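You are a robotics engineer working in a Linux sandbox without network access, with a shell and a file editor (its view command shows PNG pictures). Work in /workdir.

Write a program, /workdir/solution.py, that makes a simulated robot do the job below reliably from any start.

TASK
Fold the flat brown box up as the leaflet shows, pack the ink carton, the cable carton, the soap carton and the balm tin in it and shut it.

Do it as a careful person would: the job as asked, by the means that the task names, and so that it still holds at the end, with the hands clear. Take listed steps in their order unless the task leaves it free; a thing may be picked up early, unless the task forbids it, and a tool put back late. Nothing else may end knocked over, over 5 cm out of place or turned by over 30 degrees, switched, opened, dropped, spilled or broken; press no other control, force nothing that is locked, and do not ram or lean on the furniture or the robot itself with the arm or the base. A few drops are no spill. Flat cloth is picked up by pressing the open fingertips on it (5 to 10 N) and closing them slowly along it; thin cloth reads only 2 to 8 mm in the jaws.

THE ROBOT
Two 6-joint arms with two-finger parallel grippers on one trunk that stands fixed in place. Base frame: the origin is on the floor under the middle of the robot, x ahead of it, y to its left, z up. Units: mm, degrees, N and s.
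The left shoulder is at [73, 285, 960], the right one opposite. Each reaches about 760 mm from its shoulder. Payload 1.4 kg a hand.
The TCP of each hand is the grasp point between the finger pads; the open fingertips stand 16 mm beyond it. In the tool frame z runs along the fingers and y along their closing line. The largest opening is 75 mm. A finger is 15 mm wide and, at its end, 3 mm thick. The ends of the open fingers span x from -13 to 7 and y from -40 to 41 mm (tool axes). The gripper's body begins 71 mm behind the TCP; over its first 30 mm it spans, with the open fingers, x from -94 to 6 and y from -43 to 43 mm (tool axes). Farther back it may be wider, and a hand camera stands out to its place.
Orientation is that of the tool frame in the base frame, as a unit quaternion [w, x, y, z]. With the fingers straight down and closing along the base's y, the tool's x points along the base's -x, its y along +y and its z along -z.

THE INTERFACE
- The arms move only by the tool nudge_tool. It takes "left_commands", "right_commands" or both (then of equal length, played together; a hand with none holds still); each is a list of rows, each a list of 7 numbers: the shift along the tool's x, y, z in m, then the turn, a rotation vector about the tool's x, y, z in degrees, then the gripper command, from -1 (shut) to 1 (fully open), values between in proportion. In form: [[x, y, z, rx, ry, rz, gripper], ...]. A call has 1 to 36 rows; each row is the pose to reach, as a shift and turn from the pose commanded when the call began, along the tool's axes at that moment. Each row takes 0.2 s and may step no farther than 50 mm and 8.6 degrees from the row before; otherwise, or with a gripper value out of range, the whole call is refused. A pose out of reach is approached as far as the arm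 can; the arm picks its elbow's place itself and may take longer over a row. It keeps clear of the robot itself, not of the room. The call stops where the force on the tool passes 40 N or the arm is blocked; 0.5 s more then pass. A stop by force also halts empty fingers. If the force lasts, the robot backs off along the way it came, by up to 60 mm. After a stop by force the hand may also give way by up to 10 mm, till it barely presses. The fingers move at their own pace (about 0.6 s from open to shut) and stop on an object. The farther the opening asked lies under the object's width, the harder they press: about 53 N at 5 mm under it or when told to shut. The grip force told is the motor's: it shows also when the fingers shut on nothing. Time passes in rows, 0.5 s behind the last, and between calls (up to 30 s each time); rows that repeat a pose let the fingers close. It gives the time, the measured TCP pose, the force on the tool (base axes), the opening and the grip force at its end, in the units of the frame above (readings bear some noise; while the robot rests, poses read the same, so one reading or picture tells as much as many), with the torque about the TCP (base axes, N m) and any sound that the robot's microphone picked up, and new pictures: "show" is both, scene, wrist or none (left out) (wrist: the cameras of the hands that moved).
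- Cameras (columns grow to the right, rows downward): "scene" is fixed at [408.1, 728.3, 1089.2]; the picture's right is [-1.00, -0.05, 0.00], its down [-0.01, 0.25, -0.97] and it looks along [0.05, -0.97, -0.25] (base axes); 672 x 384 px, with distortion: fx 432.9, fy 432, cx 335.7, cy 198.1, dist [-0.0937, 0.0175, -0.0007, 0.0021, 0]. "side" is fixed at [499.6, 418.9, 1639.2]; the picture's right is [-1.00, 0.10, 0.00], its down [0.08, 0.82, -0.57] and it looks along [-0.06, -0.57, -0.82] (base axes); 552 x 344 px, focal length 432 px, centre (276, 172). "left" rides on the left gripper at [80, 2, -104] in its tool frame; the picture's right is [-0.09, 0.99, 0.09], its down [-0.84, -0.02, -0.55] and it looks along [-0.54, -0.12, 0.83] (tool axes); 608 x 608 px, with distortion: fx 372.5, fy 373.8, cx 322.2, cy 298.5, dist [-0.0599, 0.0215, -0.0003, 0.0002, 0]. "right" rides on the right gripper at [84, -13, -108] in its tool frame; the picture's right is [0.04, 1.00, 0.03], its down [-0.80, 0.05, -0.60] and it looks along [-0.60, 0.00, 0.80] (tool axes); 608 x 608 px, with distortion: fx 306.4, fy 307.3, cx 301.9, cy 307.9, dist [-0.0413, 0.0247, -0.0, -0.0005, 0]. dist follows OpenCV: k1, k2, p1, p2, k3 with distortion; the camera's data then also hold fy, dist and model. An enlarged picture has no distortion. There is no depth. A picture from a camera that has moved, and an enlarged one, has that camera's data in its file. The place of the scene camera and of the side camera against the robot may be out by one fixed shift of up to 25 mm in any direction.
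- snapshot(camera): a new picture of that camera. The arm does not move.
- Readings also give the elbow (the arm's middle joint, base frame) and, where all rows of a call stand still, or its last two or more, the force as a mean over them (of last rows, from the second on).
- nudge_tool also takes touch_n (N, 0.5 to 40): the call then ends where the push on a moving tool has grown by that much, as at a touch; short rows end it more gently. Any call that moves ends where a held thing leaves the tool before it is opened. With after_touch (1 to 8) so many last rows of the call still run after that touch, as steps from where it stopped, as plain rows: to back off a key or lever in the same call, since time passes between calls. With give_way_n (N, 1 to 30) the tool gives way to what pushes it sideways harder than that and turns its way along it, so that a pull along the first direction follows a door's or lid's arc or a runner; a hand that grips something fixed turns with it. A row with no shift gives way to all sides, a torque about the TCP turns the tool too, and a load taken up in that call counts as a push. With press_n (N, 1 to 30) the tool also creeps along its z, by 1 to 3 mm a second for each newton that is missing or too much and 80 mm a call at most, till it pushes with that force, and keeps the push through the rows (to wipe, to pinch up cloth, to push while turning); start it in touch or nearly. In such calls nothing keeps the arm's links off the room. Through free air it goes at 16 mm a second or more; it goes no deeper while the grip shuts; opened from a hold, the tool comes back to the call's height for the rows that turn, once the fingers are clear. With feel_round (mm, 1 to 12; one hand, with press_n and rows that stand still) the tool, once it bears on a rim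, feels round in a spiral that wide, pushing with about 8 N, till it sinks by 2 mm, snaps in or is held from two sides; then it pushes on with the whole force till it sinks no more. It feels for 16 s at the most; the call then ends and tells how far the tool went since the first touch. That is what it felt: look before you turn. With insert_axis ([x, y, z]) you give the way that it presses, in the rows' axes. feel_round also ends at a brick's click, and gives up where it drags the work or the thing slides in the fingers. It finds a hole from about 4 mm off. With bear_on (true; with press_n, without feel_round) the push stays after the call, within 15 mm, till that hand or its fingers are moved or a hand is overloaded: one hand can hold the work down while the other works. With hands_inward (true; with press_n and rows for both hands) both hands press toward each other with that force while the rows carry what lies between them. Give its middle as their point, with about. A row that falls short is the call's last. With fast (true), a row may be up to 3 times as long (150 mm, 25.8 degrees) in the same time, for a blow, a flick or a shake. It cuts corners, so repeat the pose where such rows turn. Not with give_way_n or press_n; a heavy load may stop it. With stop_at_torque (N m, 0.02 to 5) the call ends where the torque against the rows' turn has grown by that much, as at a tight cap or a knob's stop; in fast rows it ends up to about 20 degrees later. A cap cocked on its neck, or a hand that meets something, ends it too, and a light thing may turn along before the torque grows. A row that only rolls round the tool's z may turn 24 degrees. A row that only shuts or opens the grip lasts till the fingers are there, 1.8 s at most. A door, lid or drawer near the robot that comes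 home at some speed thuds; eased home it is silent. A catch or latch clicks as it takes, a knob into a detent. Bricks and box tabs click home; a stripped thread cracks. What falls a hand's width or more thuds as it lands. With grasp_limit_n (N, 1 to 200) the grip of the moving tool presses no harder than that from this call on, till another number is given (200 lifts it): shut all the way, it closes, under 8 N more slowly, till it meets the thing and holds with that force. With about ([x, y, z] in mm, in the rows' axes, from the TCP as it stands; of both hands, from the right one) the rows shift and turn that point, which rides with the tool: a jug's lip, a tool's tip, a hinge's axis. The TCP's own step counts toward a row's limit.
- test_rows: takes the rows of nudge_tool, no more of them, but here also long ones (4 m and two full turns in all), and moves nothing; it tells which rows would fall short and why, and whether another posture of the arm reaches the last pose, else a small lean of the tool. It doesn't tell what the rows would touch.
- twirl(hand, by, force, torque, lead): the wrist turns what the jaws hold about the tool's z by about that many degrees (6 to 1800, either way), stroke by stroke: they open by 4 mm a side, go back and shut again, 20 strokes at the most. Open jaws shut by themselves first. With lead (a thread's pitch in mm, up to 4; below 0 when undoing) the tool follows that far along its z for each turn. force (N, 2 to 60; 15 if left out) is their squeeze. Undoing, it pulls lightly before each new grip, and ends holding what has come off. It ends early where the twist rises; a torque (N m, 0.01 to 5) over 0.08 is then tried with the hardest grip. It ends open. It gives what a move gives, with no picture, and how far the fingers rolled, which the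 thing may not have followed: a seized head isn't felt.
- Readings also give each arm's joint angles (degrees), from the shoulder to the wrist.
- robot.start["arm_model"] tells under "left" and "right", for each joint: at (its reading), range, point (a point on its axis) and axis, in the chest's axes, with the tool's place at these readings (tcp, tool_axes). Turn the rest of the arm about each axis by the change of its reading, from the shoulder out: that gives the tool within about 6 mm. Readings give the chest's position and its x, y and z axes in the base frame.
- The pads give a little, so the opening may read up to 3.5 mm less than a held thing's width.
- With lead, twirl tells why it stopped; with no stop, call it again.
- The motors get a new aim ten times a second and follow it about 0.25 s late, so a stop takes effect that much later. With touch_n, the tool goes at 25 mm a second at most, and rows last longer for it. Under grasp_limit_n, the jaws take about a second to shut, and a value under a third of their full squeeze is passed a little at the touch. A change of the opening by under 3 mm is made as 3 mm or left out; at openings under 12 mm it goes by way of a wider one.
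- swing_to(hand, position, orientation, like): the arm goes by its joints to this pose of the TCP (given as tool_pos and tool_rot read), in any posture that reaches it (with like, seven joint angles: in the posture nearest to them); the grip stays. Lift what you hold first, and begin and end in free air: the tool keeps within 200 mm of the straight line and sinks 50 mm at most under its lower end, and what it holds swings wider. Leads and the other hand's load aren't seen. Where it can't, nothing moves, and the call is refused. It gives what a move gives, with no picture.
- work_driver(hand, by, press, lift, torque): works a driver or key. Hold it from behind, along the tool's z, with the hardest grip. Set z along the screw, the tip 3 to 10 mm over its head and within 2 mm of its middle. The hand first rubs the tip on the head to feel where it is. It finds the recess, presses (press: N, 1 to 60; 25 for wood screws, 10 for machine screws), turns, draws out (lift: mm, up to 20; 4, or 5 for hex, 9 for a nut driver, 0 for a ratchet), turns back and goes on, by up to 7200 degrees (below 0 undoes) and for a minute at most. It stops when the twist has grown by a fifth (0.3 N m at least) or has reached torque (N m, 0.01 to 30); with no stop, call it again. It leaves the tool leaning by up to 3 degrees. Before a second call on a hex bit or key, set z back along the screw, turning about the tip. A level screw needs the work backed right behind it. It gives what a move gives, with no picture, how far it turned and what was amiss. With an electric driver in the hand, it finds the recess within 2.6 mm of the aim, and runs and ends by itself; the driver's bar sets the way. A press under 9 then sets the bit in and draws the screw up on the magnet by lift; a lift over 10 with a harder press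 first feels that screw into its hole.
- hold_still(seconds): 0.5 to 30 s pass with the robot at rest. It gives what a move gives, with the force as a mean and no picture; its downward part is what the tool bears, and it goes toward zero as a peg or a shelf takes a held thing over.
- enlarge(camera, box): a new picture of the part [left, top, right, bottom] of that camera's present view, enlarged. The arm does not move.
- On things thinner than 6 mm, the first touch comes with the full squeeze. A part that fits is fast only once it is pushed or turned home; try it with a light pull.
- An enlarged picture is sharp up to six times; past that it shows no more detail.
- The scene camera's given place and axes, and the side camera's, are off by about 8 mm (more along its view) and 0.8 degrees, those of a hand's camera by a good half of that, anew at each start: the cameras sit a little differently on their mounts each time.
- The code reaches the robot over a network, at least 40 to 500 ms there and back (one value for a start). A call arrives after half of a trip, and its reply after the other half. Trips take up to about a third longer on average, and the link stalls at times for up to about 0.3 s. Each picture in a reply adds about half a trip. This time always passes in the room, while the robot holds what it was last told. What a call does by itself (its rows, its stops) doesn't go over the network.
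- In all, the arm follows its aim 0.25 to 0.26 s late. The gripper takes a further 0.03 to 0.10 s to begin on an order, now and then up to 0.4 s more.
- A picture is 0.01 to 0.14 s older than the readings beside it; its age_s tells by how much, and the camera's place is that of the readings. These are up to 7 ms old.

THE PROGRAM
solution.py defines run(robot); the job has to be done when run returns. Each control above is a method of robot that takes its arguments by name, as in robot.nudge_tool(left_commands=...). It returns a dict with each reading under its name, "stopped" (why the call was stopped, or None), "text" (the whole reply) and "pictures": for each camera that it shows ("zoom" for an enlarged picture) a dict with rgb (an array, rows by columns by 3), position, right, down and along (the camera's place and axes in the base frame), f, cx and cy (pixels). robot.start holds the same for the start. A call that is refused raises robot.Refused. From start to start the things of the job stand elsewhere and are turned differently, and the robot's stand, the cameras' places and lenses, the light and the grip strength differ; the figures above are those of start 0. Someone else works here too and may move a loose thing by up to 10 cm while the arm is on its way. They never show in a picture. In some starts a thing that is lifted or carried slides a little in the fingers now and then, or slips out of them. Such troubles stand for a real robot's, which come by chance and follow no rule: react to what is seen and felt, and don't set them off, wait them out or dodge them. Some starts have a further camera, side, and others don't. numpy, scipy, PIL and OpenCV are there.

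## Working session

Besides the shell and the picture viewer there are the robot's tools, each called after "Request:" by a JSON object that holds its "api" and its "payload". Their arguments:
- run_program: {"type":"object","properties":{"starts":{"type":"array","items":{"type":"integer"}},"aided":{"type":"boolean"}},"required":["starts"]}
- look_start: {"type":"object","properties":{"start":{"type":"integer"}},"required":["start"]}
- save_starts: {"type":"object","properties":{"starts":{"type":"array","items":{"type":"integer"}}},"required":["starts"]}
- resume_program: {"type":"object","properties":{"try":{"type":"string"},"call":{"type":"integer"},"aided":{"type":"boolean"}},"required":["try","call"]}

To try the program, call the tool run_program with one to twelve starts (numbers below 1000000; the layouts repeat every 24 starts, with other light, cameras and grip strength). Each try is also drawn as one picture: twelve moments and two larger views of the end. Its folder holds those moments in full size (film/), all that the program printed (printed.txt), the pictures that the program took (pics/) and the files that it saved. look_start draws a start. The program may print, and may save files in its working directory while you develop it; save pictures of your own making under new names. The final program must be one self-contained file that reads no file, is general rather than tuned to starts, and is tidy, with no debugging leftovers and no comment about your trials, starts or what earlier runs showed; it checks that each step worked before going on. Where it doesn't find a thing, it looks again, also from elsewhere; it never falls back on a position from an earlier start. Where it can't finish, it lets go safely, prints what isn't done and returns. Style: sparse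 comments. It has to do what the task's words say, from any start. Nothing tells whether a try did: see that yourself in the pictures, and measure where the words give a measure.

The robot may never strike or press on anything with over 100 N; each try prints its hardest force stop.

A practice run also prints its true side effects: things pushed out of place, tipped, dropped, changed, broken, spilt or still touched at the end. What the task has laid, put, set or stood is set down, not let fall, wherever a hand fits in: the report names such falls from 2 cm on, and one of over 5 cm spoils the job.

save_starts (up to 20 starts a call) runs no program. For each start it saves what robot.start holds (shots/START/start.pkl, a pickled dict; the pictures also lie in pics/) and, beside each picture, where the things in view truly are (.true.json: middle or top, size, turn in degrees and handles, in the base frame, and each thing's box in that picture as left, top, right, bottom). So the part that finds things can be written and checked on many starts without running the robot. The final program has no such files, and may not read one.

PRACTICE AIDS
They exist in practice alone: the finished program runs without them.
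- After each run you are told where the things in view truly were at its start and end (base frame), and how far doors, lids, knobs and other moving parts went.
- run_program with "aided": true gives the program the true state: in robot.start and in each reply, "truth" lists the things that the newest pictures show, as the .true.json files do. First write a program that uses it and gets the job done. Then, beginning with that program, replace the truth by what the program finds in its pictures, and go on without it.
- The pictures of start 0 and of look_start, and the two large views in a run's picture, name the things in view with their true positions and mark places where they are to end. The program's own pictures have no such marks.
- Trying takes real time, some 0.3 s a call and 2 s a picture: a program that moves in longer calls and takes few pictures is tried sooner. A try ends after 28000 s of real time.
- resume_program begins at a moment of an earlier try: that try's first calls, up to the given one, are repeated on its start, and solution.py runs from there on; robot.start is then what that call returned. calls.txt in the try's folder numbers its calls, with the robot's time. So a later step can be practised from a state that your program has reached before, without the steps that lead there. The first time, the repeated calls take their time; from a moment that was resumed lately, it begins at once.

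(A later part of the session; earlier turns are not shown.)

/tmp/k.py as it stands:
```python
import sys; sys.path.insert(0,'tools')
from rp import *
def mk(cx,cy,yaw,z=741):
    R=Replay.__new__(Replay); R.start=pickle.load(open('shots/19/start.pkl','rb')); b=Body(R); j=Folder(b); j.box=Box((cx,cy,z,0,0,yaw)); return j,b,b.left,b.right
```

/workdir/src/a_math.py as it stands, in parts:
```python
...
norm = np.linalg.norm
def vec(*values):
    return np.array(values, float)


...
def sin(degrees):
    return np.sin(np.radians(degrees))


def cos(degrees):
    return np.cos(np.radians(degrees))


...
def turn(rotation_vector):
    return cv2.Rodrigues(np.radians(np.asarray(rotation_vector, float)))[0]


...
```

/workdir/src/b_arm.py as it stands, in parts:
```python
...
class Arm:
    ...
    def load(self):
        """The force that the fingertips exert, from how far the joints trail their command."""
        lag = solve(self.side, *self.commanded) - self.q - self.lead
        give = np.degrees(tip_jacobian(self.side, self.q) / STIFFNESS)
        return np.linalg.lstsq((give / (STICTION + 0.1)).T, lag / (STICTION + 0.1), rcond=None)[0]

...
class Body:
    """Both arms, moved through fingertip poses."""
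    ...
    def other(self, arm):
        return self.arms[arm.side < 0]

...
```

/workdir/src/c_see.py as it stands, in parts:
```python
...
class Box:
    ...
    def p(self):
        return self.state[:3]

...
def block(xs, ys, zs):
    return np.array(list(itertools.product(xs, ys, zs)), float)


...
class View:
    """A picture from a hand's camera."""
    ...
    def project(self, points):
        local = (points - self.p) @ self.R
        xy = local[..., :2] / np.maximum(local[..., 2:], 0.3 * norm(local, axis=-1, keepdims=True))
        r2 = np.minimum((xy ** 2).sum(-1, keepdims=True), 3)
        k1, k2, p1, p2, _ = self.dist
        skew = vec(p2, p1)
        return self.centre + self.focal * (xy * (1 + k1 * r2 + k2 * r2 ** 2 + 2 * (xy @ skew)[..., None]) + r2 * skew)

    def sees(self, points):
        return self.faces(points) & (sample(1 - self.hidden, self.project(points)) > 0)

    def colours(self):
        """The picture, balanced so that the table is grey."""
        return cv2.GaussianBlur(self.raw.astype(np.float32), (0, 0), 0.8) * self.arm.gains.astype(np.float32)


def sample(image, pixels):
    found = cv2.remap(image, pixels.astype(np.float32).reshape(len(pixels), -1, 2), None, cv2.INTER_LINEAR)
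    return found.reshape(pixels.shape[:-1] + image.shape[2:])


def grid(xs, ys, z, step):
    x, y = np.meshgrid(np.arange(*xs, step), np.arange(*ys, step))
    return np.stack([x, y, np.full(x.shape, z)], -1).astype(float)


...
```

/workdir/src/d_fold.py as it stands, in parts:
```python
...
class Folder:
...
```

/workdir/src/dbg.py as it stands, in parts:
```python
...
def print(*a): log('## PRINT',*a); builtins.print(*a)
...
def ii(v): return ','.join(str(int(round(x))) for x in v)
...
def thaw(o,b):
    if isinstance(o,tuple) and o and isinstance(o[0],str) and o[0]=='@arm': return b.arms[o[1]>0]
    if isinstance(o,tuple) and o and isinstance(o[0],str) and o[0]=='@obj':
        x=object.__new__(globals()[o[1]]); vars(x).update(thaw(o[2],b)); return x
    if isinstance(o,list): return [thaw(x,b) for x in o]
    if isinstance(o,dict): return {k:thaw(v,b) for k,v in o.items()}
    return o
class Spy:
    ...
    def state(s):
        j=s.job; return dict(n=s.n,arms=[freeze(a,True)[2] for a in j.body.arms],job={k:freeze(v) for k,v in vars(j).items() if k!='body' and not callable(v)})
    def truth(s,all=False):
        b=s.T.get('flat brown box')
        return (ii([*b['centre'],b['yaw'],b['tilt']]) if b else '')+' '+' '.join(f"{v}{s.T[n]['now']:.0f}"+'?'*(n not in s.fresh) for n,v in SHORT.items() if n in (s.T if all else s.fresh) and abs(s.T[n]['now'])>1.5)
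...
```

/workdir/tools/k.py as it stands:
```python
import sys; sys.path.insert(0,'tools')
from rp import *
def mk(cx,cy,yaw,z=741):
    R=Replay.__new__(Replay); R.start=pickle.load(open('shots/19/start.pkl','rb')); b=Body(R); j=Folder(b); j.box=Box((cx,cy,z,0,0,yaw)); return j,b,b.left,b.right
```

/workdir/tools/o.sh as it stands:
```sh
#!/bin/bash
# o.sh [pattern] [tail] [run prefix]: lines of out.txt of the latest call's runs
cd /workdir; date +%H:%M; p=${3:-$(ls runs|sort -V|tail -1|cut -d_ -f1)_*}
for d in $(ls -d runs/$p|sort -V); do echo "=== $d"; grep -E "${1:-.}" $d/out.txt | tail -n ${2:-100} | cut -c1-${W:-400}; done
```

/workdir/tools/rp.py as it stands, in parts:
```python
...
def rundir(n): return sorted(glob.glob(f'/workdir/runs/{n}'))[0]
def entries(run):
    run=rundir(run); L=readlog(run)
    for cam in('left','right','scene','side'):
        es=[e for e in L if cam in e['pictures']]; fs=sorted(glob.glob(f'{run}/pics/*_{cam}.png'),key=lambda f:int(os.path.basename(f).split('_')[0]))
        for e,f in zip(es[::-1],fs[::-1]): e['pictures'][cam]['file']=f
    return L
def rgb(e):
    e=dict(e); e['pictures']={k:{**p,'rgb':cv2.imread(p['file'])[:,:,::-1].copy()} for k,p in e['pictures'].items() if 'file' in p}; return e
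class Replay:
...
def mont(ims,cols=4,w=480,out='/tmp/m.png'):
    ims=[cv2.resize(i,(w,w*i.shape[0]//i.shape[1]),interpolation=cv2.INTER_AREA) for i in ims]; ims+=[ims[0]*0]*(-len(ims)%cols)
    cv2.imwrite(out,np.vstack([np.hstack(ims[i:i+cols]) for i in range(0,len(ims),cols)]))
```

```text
truly, at the end (base frame, mm): flat brown box middle [379.0, -51.0, 746.0], turned -128.0 degrees; ink carton middle [263.0, 143.0, 753.0], turned 43.0 degrees; flat brown box inside top [381.0, -52.0, 747.0], turned -128.0 degrees; cable carton middle [367.0, 118.0, 756.0], turned 63.0 degrees; soap carton middle [306.0, -299.0, 753.0], turned -161.0 degrees; balm tin middle [418.0, -337.0, 753.0], turned -82.0 degrees; flat brown box right back ear middle [378.0, -203.0, 746.0], turned to 0.0 degrees (shut 90.0, open 0.0); flat brown box left front ear middle [380.0, 101.0, 746.0], turned to -0.0 degrees (shut 90.0, open 0.0); flat brown box right lid wing middle [456.0, -249.0, 746.0], turned to 0.0 degrees (shut 90.0, open 0.0); flat brown box right side middle [305.0, -148.0, 746.0], turned to 0.0 degrees (shut 90.0, open 0.0); flat brown box inner wall middle [262.0, 39.0, 746.0], turned to -0.0 degrees (shut 90.0, open 0.0); flat brown box wall top middle [284.0, 22.0, 746.0], turned to -0.0 degrees (shut 90.0, open 0.0); flat brown box left side middle [454.0, 45.0, 746.0], turned to 0.0 degrees (shut 90.0, open 0.0); flat brown box front wall middle [307.0, 5.0, 746.0], turned to 0.0 degrees (shut 90.0, open 0.0); flat brown box back wall middle [452.0, -107.0, 746.0], turned to 0.0 degrees (shut 90.0, open 0.0); flat brown box lid middle [521.0, -160.0, 746.0], turned to -0.0 degrees (shut 90.0, open 0.0)
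truly, parts that move: flat brown box wall top turns from 90 (shut) to 0 (open) degrees: -0 at the start, -0 to -0 on the way, -0 at the end; flat brown box inner wall turns from 90 (shut) to 0 (open) degrees: -0 at the start, -0 to -0 on the way, -0 at the end; flat brown box front wall turns from 90 (shut) to 0 (open) degrees: -0 at the start, -0 to -0 on the way, 0 at the end; flat brown box right back ear turns from 90 (shut) to 0 (open) degrees: 0 at the start, 0 to 0 on the way, 0 at the end; flat brown box right side turns from 90 (shut) to 0 (open) degrees: 0 at the start, 0 to 0 on the way, 0 at the end; flat brown box left front ear turns from 90 (shut) to 0 (open) degrees: -0 at the start, -0 to -0 on the way, -0 at the end; flat brown box right front ear turns from 90 (shut) to 0 (open) degrees: -0 at the start, -0 to -0 on the way, 0 at the end; flat brown box right lid wing turns from 90 (shut) to 0 (open) degrees: 0 at the start, 0 to 0 on the way, 0 at the end

start 6: the program ran to its end; ended at 74 s after 37 calls; force stops 0; side effects: none; picture: runs/025_start6/film.png
truly, at the start (base frame, mm): flat brown box middle [452.0, 73.0, 733.0], turned -99.0 degrees; ink carton middle [366.0, 351.0, 740.0], turned -75.0 degrees; flat brown box inside top [454.0, 73.0, 734.0], turned -99.0 degrees; cable carton middle [500.0, 330.0, 740.0], turned -91.0 degrees; soap carton middle [640.0, -132.0, 740.0], turned -160.0 degrees; balm tin middle [346.0, -127.0, 740.0], turned -175.0 degrees; flat brown box left front ear middle [380.0, 208.0, 733.0], turned to -0.0 degrees (shut 90.0, open 0.0); flat brown box right front ear middle [342.0, -32.0, 733.0], turned to -0.0 degrees (shut 90.0, open 0.0); flat brown box left side middle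 [472.0, 193.0, 733.0], turned to 0.0 degrees (shut 90.0, open 0.0); flat brown box wall top middle [334.0, 92.0, 733.0], turned to -0.0 degrees (shut 90.0, open 0.0); flat brown box inner wall middle [306.0, 97.0, 733.0], turned to -0.0 degrees (shut 90.0, open 0.0); flat brown box front wall middle [362.0, 88.0, 733.0], turned to -0.0 degrees (shut 90.0, open 0.0); flat brown box right side middle [433.0, -47.0, 733.0], turned to 0.0 degrees (shut 90.0, open 0.0); flat brown box left back ear middle [562.0, 179.0, 733.0], turned to 0.0 degrees (shut 90.0, open 0.0); flat brown box right back ear middle [523.0, -61.0, 733.0], turned to 0.0 degrees (shut 90.0, open 0.0); flat brown box back wall middle [543.0, 58.0, 733.0], turned to -0.0 degrees (shut 90.0, open 0.0)
truly, at the end (base frame, mm): flat brown box middle [452.0, 75.0, 733.0], turned -99.0 degrees; ink carton middle [366.0, 351.0, 740.0], turned -75.0 degrees; flat brown box inside top [454.0, 75.0, 734.0], turned -99.0 degrees; cable carton middle [500.0, 330.0, 740.0], turned -91.0 degrees; soap carton middle [640.0, -132.0, 740.0], turned -160.0 degrees; balm tin middle [346.0, -127.0, 740.0], turned -175.0 degrees; flat brown box left front ear middle [380.0, 209.0, 733.0], turned to 0.0 degrees (shut 90.0, open 0.0); flat brown box right side middle [433.0, -45.0, 733.0], turned to 0.0 degrees (shut 90.0, open 0.0); flat brown box left side middle [472.0, 195.0, 733.0], turned to 0.0 degrees (shut 90.0, open 0.0); flat brown box right front ear middle [342.0, -30.0, 733.0], turned to 0.0 degrees (shut 90.0, open 0.0); flat brown box right back ear middle [523.0, -60.0, 733.0], turned to 0.0 degrees (shut 90.0, open 0.0); flat brown box left back ear middle [562.0, 180.0, 733.0], turned to 0.0 degrees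 (shut 90.0, open 0.0); hub cover middle [512.0, 441.0, 744.0], turned 106.0 degrees; flat brown box front wall middle [362.0, 89.0, 733.0], turned to 0.0 degrees (shut 90.0, open 0.0); flat brown box wall top middle [334.0, 94.0, 733.0], turned to -0.0 degrees (shut 90.0, open 0.0); flat brown box right lid wing middle [614.0, -63.0, 733.0], turned to 0.0 degrees (shut 90.0, open 0.0)
truly, parts that move: flat brown box left front ear turns from 90 (shut) to 0 (open) degrees: -0 at the start, -0 to -0 on the way, 0 at the end; flat brown box right front ear turns from 90 (shut) to 0 (open) degrees: -0 at the start, -0 to -0 on the way, 0 at the end; flat brown box left side turns from 90 (shut) to 0 (open) degrees: 0 at the start, 0 to 0 on the way, 0 at the end; flat brown box wall top turns from 90 (shut) to 0 (open) degrees: -0 at the start, -0 to -0 on the way, -0 at the end; flat brown box inner wall turns from 90 (shut) to 0 (open) degrees: -0 at the start, -0 to -0 on the way, -0 at the end; flat brown box front wall turns from 90 (shut) to 0 (open) degrees: -0 at the start, -0 to -0 on the way, 0 at the end; flat brown box right side turns from 90 (shut) to 0 (open) degrees: 0 at the start, 0 to 0 on the way, 0 at the end; flat brown box left back ear turns from 90 (shut) to 0 (open) degrees: 0 at the start, 0 to 0 on the way, 0 at the end

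start 7: the program ran to its end; ended at 67 s after 37 calls; force stops 0; side effects: none; picture: runs/025_start7/film.png
truly, at the start (base frame, mm): flat brown box middle [395.0, -65.0, 737.0], turned -97.0 degrees; ink carton middle [460.0, 186.0, 746.0], turned 25.0 degrees; flat brown box inside top [396.0, -66.0, 739.0], turned -97.0 degrees; cable carton middle [295.0, 220.0, 745.0], turned -5.0 degrees; soap carton middle [381.0, -241.0, 747.0], turned -144.0 degrees; balm tin middle [483.0, -290.0, 745.0], turned -115.0 degrees; flat brown box left front ear middle [318.0, 67.0, 737.0], turned to -0.0 degrees (shut 90.0, open 0.0); flat brown box left side middle [410.0, 55.0, 737.0], turned to 0.0 degrees (shut 90.0, open 0.0); flat brown box front wall middle [304.0, -54.0, 737.0], turned to -0.0 degrees (shut 90.0, open 0.0); flat brown box wall top middle [276.0, -50.0, 737.0], turned to -0.0 degrees (shut 90.0, open 0.0); flat brown box right side middle [380.0, -186.0, 737.0], turned to -0.0 degrees (shut 90.0, open 0.0); flat brown box right front ear middle [288.0, -175.0, 737.0], turned to 0.0 degrees (shut 90.0, open 0.0); flat brown box inner wall middle [248.0, -47.0, 737.0], turned to -0.0 degrees (shut 90.0, open 0.0); flat brown box left back ear middle [500.0, 44.0, 737.0], turned to 0.0 degrees (shut 90.0, open 0.0); flat brown box right back ear middle [470.0, -197.0, 737.0], turned to 0.0 degrees (shut 90.0, open 0.0); flat brown box back wall middle [486.0, -77.0, 737.0], turned to -0.0 degrees (shut 90.0, open 0.0)
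truly, at the end (base frame, mm): flat brown box middle [395.0, -65.0, 737.0], turned -97.0 degrees; ink carton middle [460.0, 186.0, 746.0], turned 25.0 degrees; flat brown box inside top [396.0, -66.0, 739.0], turned -97.0 degrees; cable carton middle [295.0, 220.0, 745.0], turned -5.0 degrees; soap carton middle [381.0, -241.0, 747.0], turned -144.0 degrees; balm tin middle [483.0, -290.0, 745.0], turned -115.0 degrees; flat brown box left front ear middle [318.0, 67.0, 737.0], turned to 0.0 degrees (shut 90.0, open 0.0); flat brown box right side middle [380.0, -186.0, 737.0], turned to -0.0 degrees (shut 90.0, open 0.0); flat brown box left side middle [410.0, 55.0, 737.0], turned to 0.0 degrees (shut 90.0, open 0.0); flat brown box right front ear middle [288.0, -174.0, 737.0], turned to 0.0 degrees (shut 90.0, open 0.0); flat brown box right back ear middle [470.0, -197.0, 737.0], turned to 0.0 degrees (shut 90.0, open 0.0); flat brown box left back ear middle [500.0, 44.0, 737.0], turned to 0.0 degrees (shut 90.0, open 0.0); flat brown box front wall middle [304.0, -54.0, 737.0], turned to 0.0 degrees (shut 90.0, open 0.0); flat brown box wall top middle [275.0, -50.0, 737.0], turned to -0.0 degrees (shut 90.0, open 0.0); flat brown box right lid wing middle [561.0, -198.0, 737.0], turned to 0.0 degrees (shut 90.0, open 0.0); flat brown box inner wall middle [248.0, -47.0, 737.0], turned to -0.0 degrees (shut 90.0, open 0.0)
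truly, parts that move: flat brown box left front ear turns from 90 (shut) to 0 (open) degrees: -0 at the start, -0 to -0 on the way, 0 at the end; flat brown box left side turns from 90 (shut) to 0 (open) degrees: 0 at the start, 0 to 0 on the way, 0 at the end; flat brown box front wall turns from 90 (shut) to 0 (open) degrees: -0 at the start, -0 to -0 on the way, 0 at the end; flat brown box wall top turns from 90 (shut) to 0 (open) degrees: -0 at the start, -0 to -0 on the way, -0 at the end; flat brown box right side turns from 90 (shut) to 0 (open) degrees: -0 at the start, -0 to -0 on the way, -0 at the end; flat brown box right front ear turns from 90 (shut) to 0 (open) degrees: 0 at the start, 0 to 0 on the way, 0 at the end; flat brown box inner wall turns from 90 (shut) to 0 (open) degrees: -0 at the start, -0 to -0 on the way, -0 at the end; flat brown box left back ear turns from 90 (shut) to 0 (open) degrees: 0 at the start, 0 to 0 on the way, 0 at the end

start 8: the program ran to its end; ended at 67 s after 39 calls; force stops 0; side effects: none; picture: runs/025_start8/film.png
truly, at the start (base frame, mm): flat brown box middle [296.0, -70.0, 738.0], turned -101.0 degrees; ink carton middle [489.0, -312.0, 745.0], turned -154.0 degrees; flat brown box inside top [297.0, -71.0, 739.0], turned -101.0 degrees; cable carton middle [318.0, 167.0, 745.0], turned -77.0 degrees; soap carton middle [297.0, -298.0, 745.0], turned -115.0 degrees; balm tin middle [441.0, 138.0, 746.0], turned 108.0 degrees; flat brown box right back ear middle [362.0, -207.0, 738.0], turned to -0.0 degrees (shut 90.0, open 0.0); flat brown box right side middle [272.0, -190.0, 738.0], turned to -0.0 degrees (shut 90.0, open 0.0); flat brown box right lid wing middle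 [452.0, -214.0, 738.0], turned to 0.0 degrees (shut 90.0, open 0.0); flat brown box back wall middle [386.0, -88.0, 738.0], turned to -0.1 degrees (shut 90.0, open 0.0); flat brown box left front ear middle [228.0, 67.0, 738.0], turned to -0.0 degrees (shut 90.0, open 0.0); flat brown box left side middle [319.0, 49.0, 738.0], turned to -0.0 degrees (shut 90.0, open 0.0); flat brown box right front ear middle [182.0, -172.0, 738.0], turned to -0.0 degrees (shut 90.0, open 0.0); flat brown box lid middle [471.0, -104.0, 738.0], turned to 0.1 degrees (shut 90.0, open 0.0); flat brown box front wall middle [205.0, -53.0, 738.0], turned to -0.1 degrees (shut 90.0, open 0.0); flat brown box wall top middle [178.0, -47.0, 738.0], turned to 0.0 degrees (shut 90.0, open 0.0)
truly, at the end (base frame, mm): flat brown box middle [295.0, -73.0, 738.0], turned -101.0 degrees; ink carton middle [489.0, -312.0, 745.0], turned -154.0 degrees; flat brown box inside top [297.0, -73.0, 739.0], turned -101.0 degrees; cable carton middle [318.0, 167.0, 745.0], turned -77.0 degrees; soap carton middle [297.0, -298.0, 745.0], turned -115.0 degrees; balm tin middle [441.0, 138.0, 746.0], turned 108.0 degrees; flat brown box right side middle [272.0, -192.0, 738.0], turned to 0.0 degrees (shut 90.0, open 0.0); flat brown box left front ear middle [228.0, 64.0, 738.0], turned to 0.0 degrees (shut 90.0, open 0.0); flat brown box left side middle [319.0, 47.0, 738.0], turned to 0.0 degrees (shut 90.0, open 0.0); flat brown box right back ear middle [362.0, -210.0, 738.0], turned to 0.0 degrees (shut 90.0, open 0.0); flat brown box right front ear middle [181.0, -174.0, 738.0], turned to 0.0 degrees (shut 90.0, open 0.0); flat brown box left back ear middle [408.0, 29.0, 738.0], turned to 0.0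 degrees (shut 90.0, open 0.0); flat brown box right lid wing middle [452.0, -216.0, 738.0], turned to 0.0 degrees (shut 90.0, open 0.0); flat brown box front wall middle [205.0, -55.0, 738.0], turned to 0.1 degrees (shut 90.0, open 0.0); flat brown box wall top middle [177.0, -50.0, 738.0], turned to -0.0 degrees (shut 90.0, open 0.0); flat brown box inner wall middle [150.0, -44.0, 738.0], turned to -0.0 degrees (shut 90.0, open 0.0)
truly, parts that move: flat brown box right back ear turns from 90 (shut) to 0 (open) degrees: -0 at the start, -0 to -0 on the way, 0 at the end; flat brown box right side turns from 90 (shut) to 0 (open) degrees: -0 at the start, -0 to -0 on the way, 0 at the end; flat brown box right lid wing turns from 90 (shut) to 0 (open) degrees: 0 at the start, 0 to 0 on the way, 0 at the end; flat brown box back wall turns from 90 (shut) to 0 (open) degrees: -0.1 at the start, -0.1 to 0 on the way, -0 at the end; flat brown box left front ear turns from 90 (shut) to 0 (open) degrees: -0 at the start, -0 to -0 on the way, 0 at the end; flat brown box left side turns from 90 (shut) to 0 (open) degrees: -0 at the start, -0 to -0 on the way, 0 at the end; flat brown box right front ear turns from 90 (shut) to 0 (open) degrees: -0 at the start, -0 to -0 on the way, 0 at the end; flat brown box lid turns from 90 (shut) to 0 (open) degrees: 0.1 at the start, 0 to 0.1 on the way, 0 at the end

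start 9: the program ran to its end; ended at 64 s after 38 calls; force stops 0; side effects: none; picture: runs/025_start9/film.png
truly, at the start (base frame, mm): flat brown box middle [404.0, -78.0, 739.0], turned -69.0 degrees; ink carton middle [531.0, 103.0, 749.0], turned 58.0 degrees; flat brown box inside top [405.0, -77.0, 740.0], turned -69.0 degrees; cable carton middle [382.0, -295.0, 746.0], turned 19.0 degrees; soap carton middle [349.0, 178.0, 746.0], turned -115.0 degrees; balm tin middle [476.0, -278.0, 746.0], turned 149.0 degrees; flat brown box left front ear middle [274.0, 3.0, 739.0], turned to -0.0 degrees (shut 90.0, open 0.0); flat brown box left side middle [360.0, 36.0, 739.0], turned to 0.0 degrees (shut 90.0, open 0.0); flat brown box right front ear middle [361.0, -224.0, 739.0], turned to -0.0 degrees (shut 90.0, open 0.0); flat brown box front wall middle [318.0, -111.0, 739.0], turned to -0.0 degrees (shut 90.0, open 0.0); flat brown box wall top middle [292.0, -121.0, 739.0], turned to -0.0 degrees (shut 90.0, open 0.0); flat brown box inner wall middle [266.0, -131.0, 739.0], turned to -0.0 degrees (shut 90.0, open 0.0); flat brown box left back ear middle [445.0, 69.0, 739.0], turned to 0.0 degrees (shut 90.0, open 0.0); flat brown box right side middle [448.0, -191.0, 739.0], turned to 0.0 degrees (shut 90.0, open 0.0); flat brown box back wall middle [489.0, -45.0, 739.0], turned to -0.0 degrees (shut 90.0, open 0.0); flat brown box left lid wing middle [533.0, 91.0, 739.0], turned to -0.0 degrees (shut 90.0, open 0.0)
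truly, at the end (base frame, mm): flat brown box middle [404.0, -78.0, 739.0], turned -69.0 degrees; ink carton middle [531.0, 103.0, 749.0], turned 58.0 degrees; flat brown box inside top [405.0, -77.0, 740.0], turned -69.0 degrees; cable carton middle [382.0, -295.0, 746.0], turned 19.0 degrees; soap carton middle [349.0, 178.0, 746.0], turned -115.0 degrees; balm tin middle [476.0, -278.0, 746.0], turned 149.0 degrees; flat brown box right front ear middle [361.0, -224.0, 739.0], turned to 0.0 degrees (shut 90.0, open 0.0); flat brown box left side middle [360.0, 36.0, 739.0], turned to 0.0 degrees (shut 90.0, open 0.0); flat brown box left back ear middle [445.0, 69.0, 739.0], turned to 0.0 degrees (shut 90.0, open 0.0); flat brown box right side middle [448.0, -191.0, 739.0], turned to 0.0 degrees (shut 90.0, open 0.0); flat brown box left front ear middle [274.0, 3.0, 739.0], turned to 0.0 degrees (shut 90.0, open 0.0); flat brown box left lid wing middle [533.0, 91.0, 739.0], turned to 0.0 degrees (shut 90.0, open 0.0); flat brown box front wall middle [318.0, -111.0, 739.0], turned to 0.0 degrees (shut 90.0, open 0.0); flat brown box wall top middle [292.0, -121.0, 739.0], turned to -0.0 degrees (shut 90.0, open 0.0); flat brown box inner wall middle [266.0, -131.0, 739.0], turned to -0.0 degrees (shut 90.0, open 0.0); hub cover middle [541.0, 234.0, 750.0], turned 36.0 degrees
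truly, parts that move: flat brown box left front ear turns from 90 (shut) to 0 (open) degrees: -0 at the start, -0 to -0 on the way, 0 at the end; flat brown box left side turns from 90 (shut) to 0 (open) degrees: 0 at the start, 0 to 0 on the way, 0 at the end; flat brown box right front ear turns from 90 (shut) to 0 (open) degrees: -0 at the start, -0 to -0 on the way, 0 at the end; flat brown box front wall turns from 90 (shut) to 0 (open) degrees: -0 at the start, -0 to -0 on the way, 0 at the end; flat brown box wall top turns from 90 (shut) to 0 (open) degrees: -0 at the start, -0 to -0 on the way, -0 at the end; flat brown box inner wall turns from 90 (shut) to 0 (open) degrees: -0 at the start, -0 to -0 on the way, -0 at the end; flat brown box left back ear turns from 90 (shut) to 0 (open) degrees: 0 at the start, 0 to 0 on the way, 0 at the end; flat brown box right side turns from 90 (shut) to 0 (open) degrees: 0 at the start, 0 to 0 on the way, 0 at the end

start 10: the program ran to its end; ended at 72 s after 37 calls; force stops 0; side effects: none; picture: runs/025_start10/film.png
truly, at the start (base frame, mm): flat brown box middle [459.0, 74.0, 741.0], turned -117.0 degrees; ink carton middle [656.0, 254.0, 749.0], turned -121.0 degrees; flat brown box inside top [460.0, 73.0, 743.0], turned -117.0 degrees; cable carton middle [348.0, 398.0, 748.0], turned 151.0 degrees; soap carton middle [620.0, -167.0, 751.0], turned 19.0 degrees; balm tin middle [339.0, -127.0, 749.0], turned 2.0 degrees; flat brown box right front ear middle [321.0, 8.0, 741.0], turned to -0.0 degrees (shut 90.0, open 0.0); flat brown box inner wall middle [327.0, 141.0, 741.0], turned to 0.0 degrees (shut 90.0, open 0.0); flat brown box wall top middle [352.0, 129.0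, 741.0], turned to 0.0 degrees (shut 90.0, open 0.0); flat brown box left front ear middle [432.0, 224.0, 741.0], turned to 0.0 degrees (shut 90.0, open 0.0); flat brown box front wall middle [377.0, 116.0, 741.0], turned to 0.0 degrees (shut 90.0, open 0.0); flat brown box right side middle [404.0, -34.0, 741.0], turned to -0.0 degrees (shut 90.0, open 0.0); flat brown box left side middle [514.0, 183.0, 741.0], turned to -0.0 degrees (shut 90.0, open 0.0); flat brown box right back ear middle [485.0, -75.0, 741.0], turned to 0.0 degrees (shut 90.0, open 0.0); flat brown box back wall middle [541.0, 33.0, 741.0], turned to 0.0 degrees (shut 90.0, open 0.0); flat brown box left back ear middle [595.0, 141.0, 741.0], turned to 0.0 degrees (shut 90.0, open 0.0)
truly, at the end (base frame, mm): flat brown box middle [459.0, 74.0, 741.0], turned -117.0 degrees; ink carton middle [656.0, 254.0, 749.0], turned -121.0 degrees; flat brown box inside top [460.0, 73.0, 743.0], turned -117.0 degrees; cable carton middle [348.0, 398.0, 748.0], turned 151.0 degrees; soap carton middle [620.0, -167.0, 751.0], turned 19.0 degrees; balm tin middle [339.0, -127.0, 749.0], turned 2.0 degrees; flat brown box left front ear middle [432.0, 224.0, 741.0], turned to 0.0 degrees (shut 90.0, open 0.0); flat brown box right back ear middle [485.0, -75.0, 741.0], turned to 0.0 degrees (shut 90.0, open 0.0); flat brown box right side middle [404.0, -34.0, 741.0], turned to 0.0 degrees (shut 90.0, open 0.0); flat brown box left side middle [514.0, 183.0, 741.0], turned to 0.0 degrees (shut 90.0, open 0.0); flat brown box right lid wing middle [570.0, -107.0, 741.0], turned to -0.0 degrees (shut 90.0, open 0.0); flat brown box wall top middle [352.0, 129.0, 741.0], turned to -0.0 degrees (shut 90.0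, open 0.0); flat brown box inner wall middle [327.0, 141.0, 741.0], turned to -0.0 degrees (shut 90.0, open 0.0); flat brown box front wall middle [377.0, 116.0, 741.0], turned to 0.0 degrees (shut 90.0, open 0.0); flat brown box right front ear middle [321.0, 8.0, 741.0], turned to 0.0 degrees (shut 90.0, open 0.0); flat brown box back wall middle [541.0, 33.0, 741.0], turned to 0.0 degrees (shut 90.0, open 0.0)
truly, parts that move: flat brown box right front ear turns from 90 (shut) to 0 (open) degrees: -0 at the start, -0 to -0 on the way, 0 at the end; flat brown box inner wall turns from 90 (shut) to 0 (open) degrees: 0 at the start, 0 to 0 on the way, -0 at the end; flat brown box wall top turns from 90 (shut) to 0 (open) degrees: 0 at the start, 0 to 0 on the way, -0 at the end; flat brown box left front ear turns from 90 (shut) to 0 (open) degrees: 0 at the start, 0 to 0 on the way, 0 at the end; flat brown box front wall turns from 90 (shut) to 0 (open) degrees: 0 at the start, 0 to 0 on the way, 0 at the end; flat brown box right side turns from 90 (shut) to 0 (open) degrees: -0 at the start, -0 to -0 on the way, 0 at the end; flat brown box left side turns from 90 (shut) to 0 (open) degrees: -0 at the start, -0 to -0 on the way, 0 at the end; flat brown box right back ear turns from 90 (shut) to 0 (open) degrees: 0 at the start, 0 to 0 on the way, 0 at the end

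start 11: the program ran to its end; ended at 69 s after 38 calls; force stops 0; side effects: none; picture: runs/025_start11/film.png
truly, at the start (base frame, mm): flat brown box middle [447.0, -52.0, 746.0], turned -109.0 degrees; ink carton middle [650.0, 166.0, 753.0], turned -5.0 degrees; flat brown box inside top [449.0, -52.0, 747.0], turned -109.0 degrees; cable carton middle [443.0, -250.0, 753.0], turned 72.0 degrees; soap carton middle [575.0, -287.0, 753.0], turned 77.0 degrees; balm tin middle [412.0, 201.0, 754.0], turned -92.0 degrees; flat brown box right front ear middle [320.0, -136.0, 746.0], turned to -0.0 degrees (shut 90.0, open 0.0); flat brown box right side middle [407.0, -167.0, 746.0], turned to -0.0 degrees (shut 90.0, open 0.0); flat brown box right back ear middle [493.0, -197.0, 746.0], turned to -0.0 degrees (shut 90.0, open 0.0); flat brown box front wall middle [361.0, -21.0, 746.0], turned to -0.1 degrees (shut 90.0, open 0.0); flat brown box wall top middle [334.0, -12.0, 746.0], turned to 0.0 degrees (shut 90.0, open 0.0); flat brown box inner wall middle [308.0, -3.0, 746.0], turned to 0.0 degrees (shut 90.0, open 0.0); flat brown box back wall middle [534.0, -82.0, 746.0], turned to -0.1 degrees (shut 90.0, open 0.0); flat brown box right lid wing middle [582.0, -216.0, 746.0], turned to 0.0 degrees (shut 90.0, open 0.0); flat brown box lid middle [616.0, -111.0, 746.0], turned to 0.1 degrees (shut 90.0, open 0.0); flat brown box left front ear middle [401.0, 94.0, 746.0], turned to -0.0 degrees (shut 90.0, open 0.0)
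truly, at the end (base frame, mm): flat brown box middle [447.0, -52.0, 746.0], turned -109.0 degrees; ink carton middle [650.0, 166.0, 753.0], turned -5.0 degrees; flat brown box inside top [449.0, -52.0, 747.0], turned -109.0 degrees; cable carton middle [443.0, -250.0, 753.0], turned 72.0 degrees; soap carton middle [575.0, -287.0, 753.0], turned 77.0 degrees; balm tin middle [412.0, 201.0, 754.0], turned -92.0 degrees; flat brown box left front ear middle [401.0, 94.0, 746.0], turned to 0.0 degrees (shut 90.0, open 0.0); flat brown box right side middle [407.0, -166.0, 746.0], turned to 0.0 degrees (shut 90.0, open 0.0); flat brown box right back ear middle [493.0, -197.0, 746.0], turned to 0.0 degrees (shut 90.0, open 0.0); flat brown box left side middle [488.0, 63.0, 746.0], turned to 0.0 degrees (shut 90.0, open 0.0); flat brown box right front ear middle [320.0, -135.0, 746.0], turned to 0.0 degrees (shut 90.0, open 0.0); flat brown box right lid wing middle [582.0, -216.0, 746.0], turned to -0.0 degrees (shut 90.0, open 0.0); flat brown box front wall middle [361.0, -21.0, 746.0], turned to 0.0 degrees (shut 90.0, open 0.0); flat brown box wall top middle [334.0, -12.0, 746.0], turned to -0.0 degrees (shut 90.0, open 0.0); flat brown box inner wall middle [308.0, -2.0, 746.0], turned to -0.0 degrees (shut 90.0, open 0.0); flat brown box left back ear middle [574.0, 33.0, 746.0], turned to 0.0 degrees (shut 90.0, open 0.0)
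truly, parts that move: flat brown box right front ear turns from 90 (shut) to 0 (open) degrees: -0 at the start, -0 to -0 on the way, 0 at the end; flat brown box right side turns from 90 (shut) to 0 (open) degrees: -0 at the start, -0 to -0 on the way, 0 at the end; flat brown box right back ear turns from 90 (shut) to 0 (open) degrees: -0 at the start, -0 to -0 on the way, 0 at the end; flat brown box front wall turns from 90 (shut) to 0 (open) degrees: -0.1 at the start, -0.1 to 0 on the way, 0 at the end; flat brown box wall top turns from 90 (shut) to 0 (open) degrees: 0 at the start, 0 to 0 on the way, -0 at the end; flat brown box inner wall turns from 90 (shut) to 0 (open) degrees: 0 at the start, 0 to 0 on the way, -0 at the end; flat brown box back wall turns from 90 (shut) to 0 (open) degrees: -0.1 at the start, -0.1 to -0 on the way, -0 at the end; flat brown box right lid wing turns from 90 (shut) to 0 (open) degrees: 0 at the start, 0 to 0 on the way, -0 at the end
```

```bash
cd /workdir && tools/o.sh '^## (cpu|box|\[|EXC|>)'
```

```text
09:05
=== runs/025_start0
## cpu 7.531417296 16
## box 514,-153,739,77 err [ 1.  -6.1 -1.7 -0.9] 
## [ 0.1  0.1  1.  -4.6 -0.3  3.5] [-10.5  -1.4   1.2] [-8.4  5.6  0.6  0.   0.2 -0.1] [ 1.4 -2.1  1.5 -1.1]
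## [-0.5 -0.3  0.9  1.4  1.6  0.4] [10.5  1.4 -1.2] [-6.7  3.1  4.3 -0.1 -0.2 -0. ] [-1.1  0.  -0.7  0. ]
=== runs/025_start1
## cpu 7.737769975 16
## box 412,-50,740,-101 err [ 4.5  2.4 -0.4  0.4] 
## [-0.7  0.1  0.4 -0.6 -1.  -4.5] [ 5.9 -2.1 -1.7] [ 2.7  2.  -8.4  0.2 -0.   0. ] [-0.5  0.   0.3  0. ]
## [-0.4 -0.   0.5 -3.4 -0.5  1.7] [-5.9  2.1  1.7] [ 5.7  1.9 -0.8  0.2 -0.1 -0. ] [-0.5  0.   0.1  0. ]
=== runs/025_start2
## cpu 7.260631161 16
## box 461,-54,746,-91 err [-13.2  -6.2   1.8  -0.9] 
## [-0.6  0.4  0.1  2.3 -2.7  3.6] [2.1 0.4 0.9] [ 6.1  5.4 -5.2 -0.3  0.1 -0.1] [-0.1 -0.4  0.6  0. ]
## [-0.5 -0.   0.4  2.4  1.  -0.5] [-2.1 -0.4 -0.9] [10.2 -5.4 -8.8  0.3 -0.   0.1] [-2.2  0.  -1.6  0. ]
=== runs/025_start3
## cpu 7.6221270070000005 16
## box 436,165,738,-70 err [ 8.4 -1.5 -0.1 -0.3] 
## [-0.5  0.   0.2 -2.8 -1.4  0.3] [-0.8  0.2  0.1] [-3.6  5.3 -3.1 -0.4 -0.2 -0.1] [-1.7  0.  -1.5  0. ]
## [-0.6  0.6  0.2 -2.4 -0.6  1.7] [ 0.8 -0.2 -0.1] [-7.   6.5  0.8 -0.3 -0.3 -0.1] [-2.2 -1.  -1.6  0. ]
=== runs/025_start4
## cpu 6.9945051220000005 16
## box 407,-105,736,-119 err [ 6.5 -1.2 -0.8 -0.1] 
## [-0.5  0.1  0.7 -4.2 -1.8 -1.1] [-3.5 -0.4  0. ] [-2.1  0.2 -1.9 -0.4  0.5  0. ] [-1.2 -0.3 -0.9  0. ]
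## [-0.9 -0.1  0.7 -1.7 -1.1  0.3] [ 3.5  0.4 -0. ] [-3.8 -3.  -7.2  0.3 -0.1  0.1] [-0.2  0.   0.3  0. ]
=== runs/025_start5
## cpu 7.117206324 16
## box 374,-54,744,-128 err [-5.3 -2.8  0.4  0.1] 
## [-0.5  0.2  0.9  1.1 -1.6 -0.6] [ 6.2 -1.8  0.1] [ 4.8 -2.  -2.9  0.3 -0.3  0.1] [-1.5  0.  -0.1  0. ]
## [-0.2 -0.1  0.7 -1.   1.  -3. ] [-6.2  1.8 -0.1] [ 3.2 -0.7  1.6  0.1  0.2 -0. ] [-2.3  0.  -1.3  0. ]
=== runs/025_start6
## cpu 8.133173607 16
## box 444,72,728,-99 err [-7.7 -0.7 -2.8 -0.4] 
## [-0.5 -0.3  2.2 -0.6 -0.3  0.8] [ 2.1 -0.3  2.6] [-5.6 -2.3  7.5 -0.1 -0.4  0. ] [-0.1  0.   0.5  0. ]
## [-0.2  0.5  0.2  0.5  0.1  1.1] [-2.1  0.3 -2.6] [ 6.2 -1.5 -0.4 -0.5  0.2  0. ] [-1.2 -0.4 -0.8  0. ]
=== runs/025_start7
## cpu 7.611056058999999 16
## box 387,-65,736,-97 err [-7.7 -0.4 -0.2 -0.5] 
## [-0.3  0.1  0.4 -1.6 -1.5 -2.3] [-7.3  0.5  0.2] [-7.8  2.6 -0.5  0.1 -0.4 -0. ] [-1.1  0.   0.   0. ]
## [-1.1  0.2  0.9  2.2 -1.2  4.4] [ 7.3 -0.5 -0.2] [ 1.5  2.6 -0.6  0.2 -0.3  0. ] [-1.2  0.  -1.3  0. ]
=== runs/025_start8
## cpu 7.442651271 16
## box 287,-73,738,-101 err [-8.7 -2.8  1.6 -0.1] 
## [-0.   0.3  0.4 -1.9 -0.9  4.3] [-9.2  1.6  1.7] [-2.8  3.1  1.6 -0.1  0.  -0.1] [-1.8  0.   0.2  0. ]
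## > 32 touch right hand OOR: row 5 (row 5: the arm would meet the robot's body; short by 3.0 mm and 0.0 degrees)
## > 33 touch right hand OOR: row 1 (row 1: the arm would meet the robot's body; short by 6.0 mm and 0.0 degrees)
## > 34 touch right hand OOR: row 1 (row 1: the arm would meet the robot's body; short by 5.0 mm and 0.0 degrees)
## > 35 hop right hand OOR: row 7 (row 7: the arm would meet the robot's body; short by 3.0 mm and 0.0 degrees)
## > 36 touch right hand OOR: row 1 (row 1: the arm would meet the robot's body; short by 7.0 mm and 1.0 degrees)
## > 37 touch right hand OOR: row 1 (row 1: the arm would meet the robot's body; short by 6.0 mm and 0.0 degrees)
## > 38 touch right hand OOR: row 1 (row 1: the arm would meet the robot's body; short by 6.0 mm and 0.0 degrees)
## [-0.5  0.   0.7  3.2  0.7  1.9] [ 9.2 -1.6 -1.7] [ 5.5  6.8 -5.   0.1 -0.2 -0.1] [-1.5  0.  10.2  0. ]
=== runs/025_start9
## cpu 7.093411703 16
## box 405,-77,737,-69 err [ 1.   0.8 -0.2  0.3] 
## [-0.2  0.   0.7 -1.2  0.6 -1. ] [ 1.8 -2.9  1.2] [ 7.6 -1.6 -6.8 -0.1 -0.   0.1] [-0.8  0.   0.4  0. ]
## [-0.2 -0.1  0.4 -1.7 -0.7 -4.7] [-1.8  2.9 -1.2] [ 1.9 -2.7 -9.3  0.1 -0.4 -0. ] [-2.2  0.  -1.4  0. ]
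=== runs/025_start10
## cpu 7.484137853 16
## box 464,70,736,-118 err [ 5.4 -4.4 -3.5 -0.7] 
## [-1.   0.2  0.5  0.6 -2.7  1.3] [14.1 -0.4 -3. ] [ 0.4  3.1 -6.1 -0.4 -0.3 -0.1] [-1.1  0.  -0.6  0. ]
## [-0.2  0.   0.5 -5.1  0.8 -1.3] [-14.1   0.4   3. ] [  6.7  -0.4 -15.7  -0.1   0.2  -0. ] [ 1.3 -0.8  1.1  0. ]
=== runs/025_start11
## cpu 7.055073315 16
## box 442,-55,746,-110 err [-5.2 -2.9  2.  -0.7] 
## [-0.8  0.   0.5  1.1 -2.6 -0.9] [ 4.9 -1.2 -1.1] [-8.8  2.5  8.6  0.1 -0.  -0. ] [-2.3  0.  -0.8  0. ]
## [-0.5  0.   0.3 -0.2  0.4 -0.1] [-4.9  1.2  1.1] [ 3.5 -0.7 -9.3 -0.  -0.1  0. ] [-1.9  0.  -1.3  0. ]
```

```bash
cd /workdir
cat >> tools/k.py <<'E'
def survey(run):
    """job after the survey (state 24), its views, truth moved into the program's frame"""
    L=entries(run); st=pickle.load(open(rundir(run)+'/st_24.pkl','rb')); R=Replay(run); b=Body(R); j=Folder(b); V=[]
    for a,d in zip(b.arms,st['arms']): vars(a).update(thaw(d,b))
    vars(j).update(thaw(st['job'],b)); T={}
    for e in L:
        if e['n']>24: break
        T.update(truth(e))
        if 'state' in e:
            for a,d in zip(b.arms,e['state']['arms']): vars(a).update({k:d[k] for k in('q','slack','reading','gap')})
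            V+=[View(rgb(e)['pictures'][a.name],a,b.other(a)) for a in b.arms if a.name in e['pictures']]
    t=T['flat brown box']; c=vec(*t['centre'][:2],t['foot_top_z'][0]); dy=j.box.state[5]-t['yaw']
    for k,t in T.items():
        if 'centre' in t: t['p']=j.box.p+turn(Z*dy)@(t['centre']-c); t['a']=t.get('yaw',0)+dy
    return j,V,T
E
cat > /tmp/a.py <<'E'
import sys; sys.path.insert(0,'tools')
from k import *
import warnings; warnings.simplefilter('ignore')
ims=[]
for s in range(12):
    j,V,T=survey(f'025_start{s}')
    G=grid((50,900),(-560,640),j.box.p[2]+16,2.5)
    S=np.array([np.where(v.sees(G)[...,None],sample(v.colours(),v.project(G)),np.nan) for v in V])
    im=np.nan_to_num(np.nanmedian(S,0)).clip(0,255).astype('u1')[:,:,::-1].transpose(1,0,2)[::-1,::-1].copy()
    cv2.putText(im,str(s),(5,20),0,.7,(0,255,255),2); ims.append(im)
    if s==0: print(T['ink carton'])
mont(ims,4,480)
E
python /tmp/a.py
```

```text
{'name': 'ink carton', 'centre': [355.0, 115.0, 749.0], 'size': [47.0, 69.0, 17.0], 'yaw': 169.0, 'tilt': 0, 'foot_top_z': [741.0, 758.0], 'p': array([360. , 111.3, 747.3]), 'a': np.float64(168.1249033393297)}
```

View /tmp/m.png

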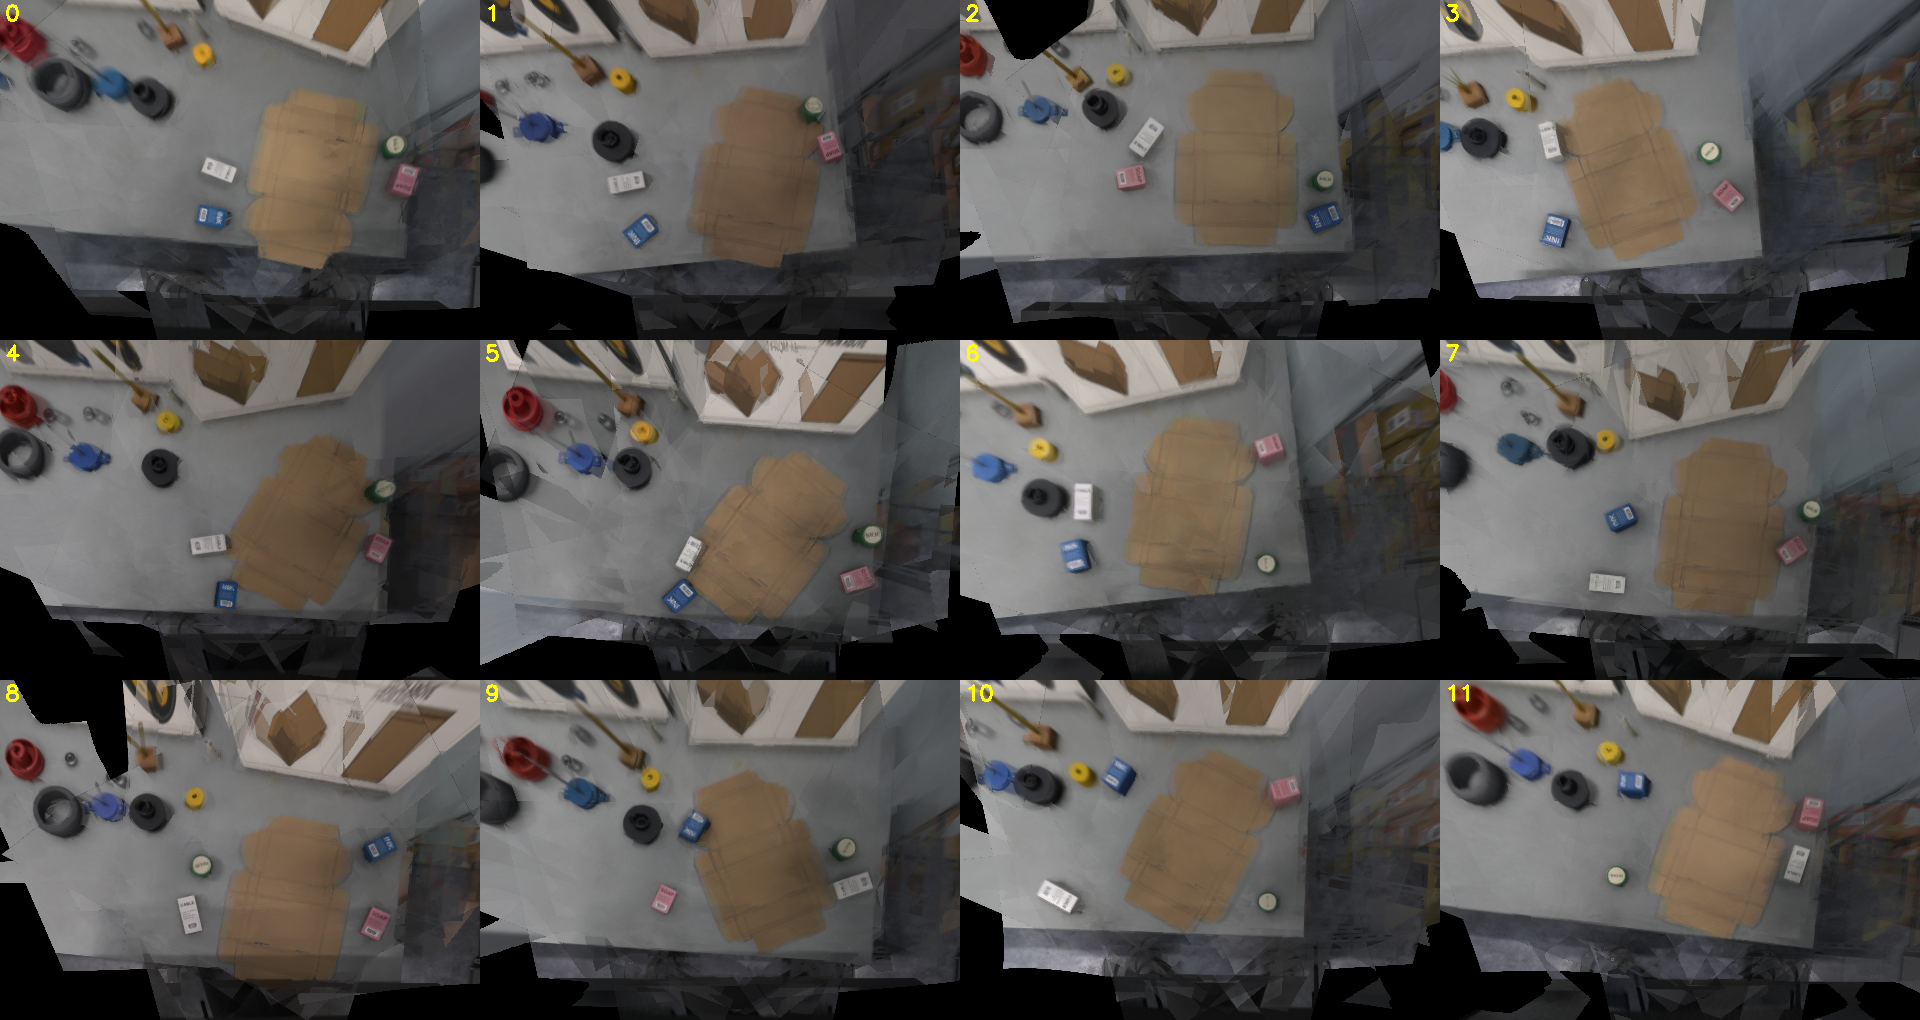

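```bash
cd /workdir && cat > /tmp/a.py <<'E'
import sys; sys.path.insert(0,'tools')
from k import *
ims=[];N=['ink carton','cable carton','soap carton','balm tin']
for s in range(12):
    j,V,T=survey(f'025_start{s}'); o=[]
    for n in N:
        p=T[n]['p']; vs=sorted([v for v in V if v.sees(p+block((-40,40),(-40,40),[0])).all()],key=lambda v:norm(v.p-p))
        for v in (vs[0],vs[len(vs)//2]):
            u=v.project(p); r=62*v.focal[0]/norm(v.p-p)
            ims.append(cv2.resize(cv2.getRectSubPix((v.raw*v.arm.gains).clip(0,255).astype('u1'),(int(2*r),)*2,tuple(u))[:,:,::-1],(100,100)))
        if 'carton' in n:
            G=grid((-15,15),(-25,25),8,2)@turn(Z*T[n]['a']).T+p
            o.append(ii(np.median(np.vstack([sample(v.colours(),v.project(G)).reshape(-1,3) for v in vs]),0)))
        else:
            a=np.arange(0,360,10.)
            for r in (T[n]['size'][0]/2-2,15):
              G=np.c_[cos(a)*r,sin(a)*r,a*0+8]+p; o.append(ii(np.median(np.vstack([sample(v.colours(),v.project(G)) for v in vs]),0)))
        o.append('['+ii(T[n]['size'])+f" t{T[n].get('tilt')}]")
    print(s,*o)
mont(ims,16,100)
E
python /tmp/a.py
```

```text
0 75,105,136 [47,69,17 t0] 191,188,186 [39,83,16 t0] 128,87,97 [47,68,19 t0] 69,85,67 158,152,131 [52,52,18 t0]
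1 91,105,128 [51,74,17 t0] 158,155,154 [42,87,17 t0] 134,93,103 [44,63,17 t2] 78,85,73 132,129,116 [55,55,17 t6]
2 59,69,89 [52,75,17 t0] 167,164,166 [44,93,18 t0] 152,113,118 [47,68,19 t0] 54,68,55 125,120,106 [49,49,18 t0]
3 110,124,150 [51,75,18 t0] 189,186,184 [41,85,18 t4] 143,102,110 [48,68,17 t0] 77,106,80 202,191,169 [52,52,18 t0]
4 53,73,95 [44,65,18 t0] 151,147,147 [41,87,18 t0] 102,70,78 [44,63,17 t0] 41,56,42 112,112,97 [51,51,17 t0]
5 67,87,122 [50,73,18 t0] 178,178,177 [39,82,18 t0] 124,94,99 [49,70,17 t0] 43,61,46 130,127,115 [54,54,17 t0]
6 95,123,163 [51,74,18 t0] 218,212,215 [42,89,18 t0] 158,119,125 [43,61,19 t0] 73,87,73 144,137,119 [49,49,18 t0]
7 70,91,119 [46,66,19 t0] 165,164,160 [42,88,18 t0] 102,76,80 [45,65,19 t3] 48,70,55 128,126,110 [50,50,18 t0]
8 60,77,98 [47,69,17 t0] 165,159,159 [43,90,18 t0] 122,82,92 [49,71,17 t0] 68,88,69 187,175,161 [54,54,19 t0]
9 75,97,127 [46,66,18 t0] 116,115,113 [44,91,17 t0] 150,111,120 [43,62,18 t0] 43,58,45 121,116,103 [53,53,17 t0]
10 97,116,148 [47,69,18 t0] 209,205,205 [45,94,17 t0] 143,101,109 [46,66,19 t3] 61,76,63 142,135,119 [50,50,19 t0]
11 98,117,157 [45,65,17 t0] 137,136,134 [41,87,18 t0] 137,97,103 [48,68,17 t0] 81,101,83 190,177,159 [50,50,19 t0]
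```

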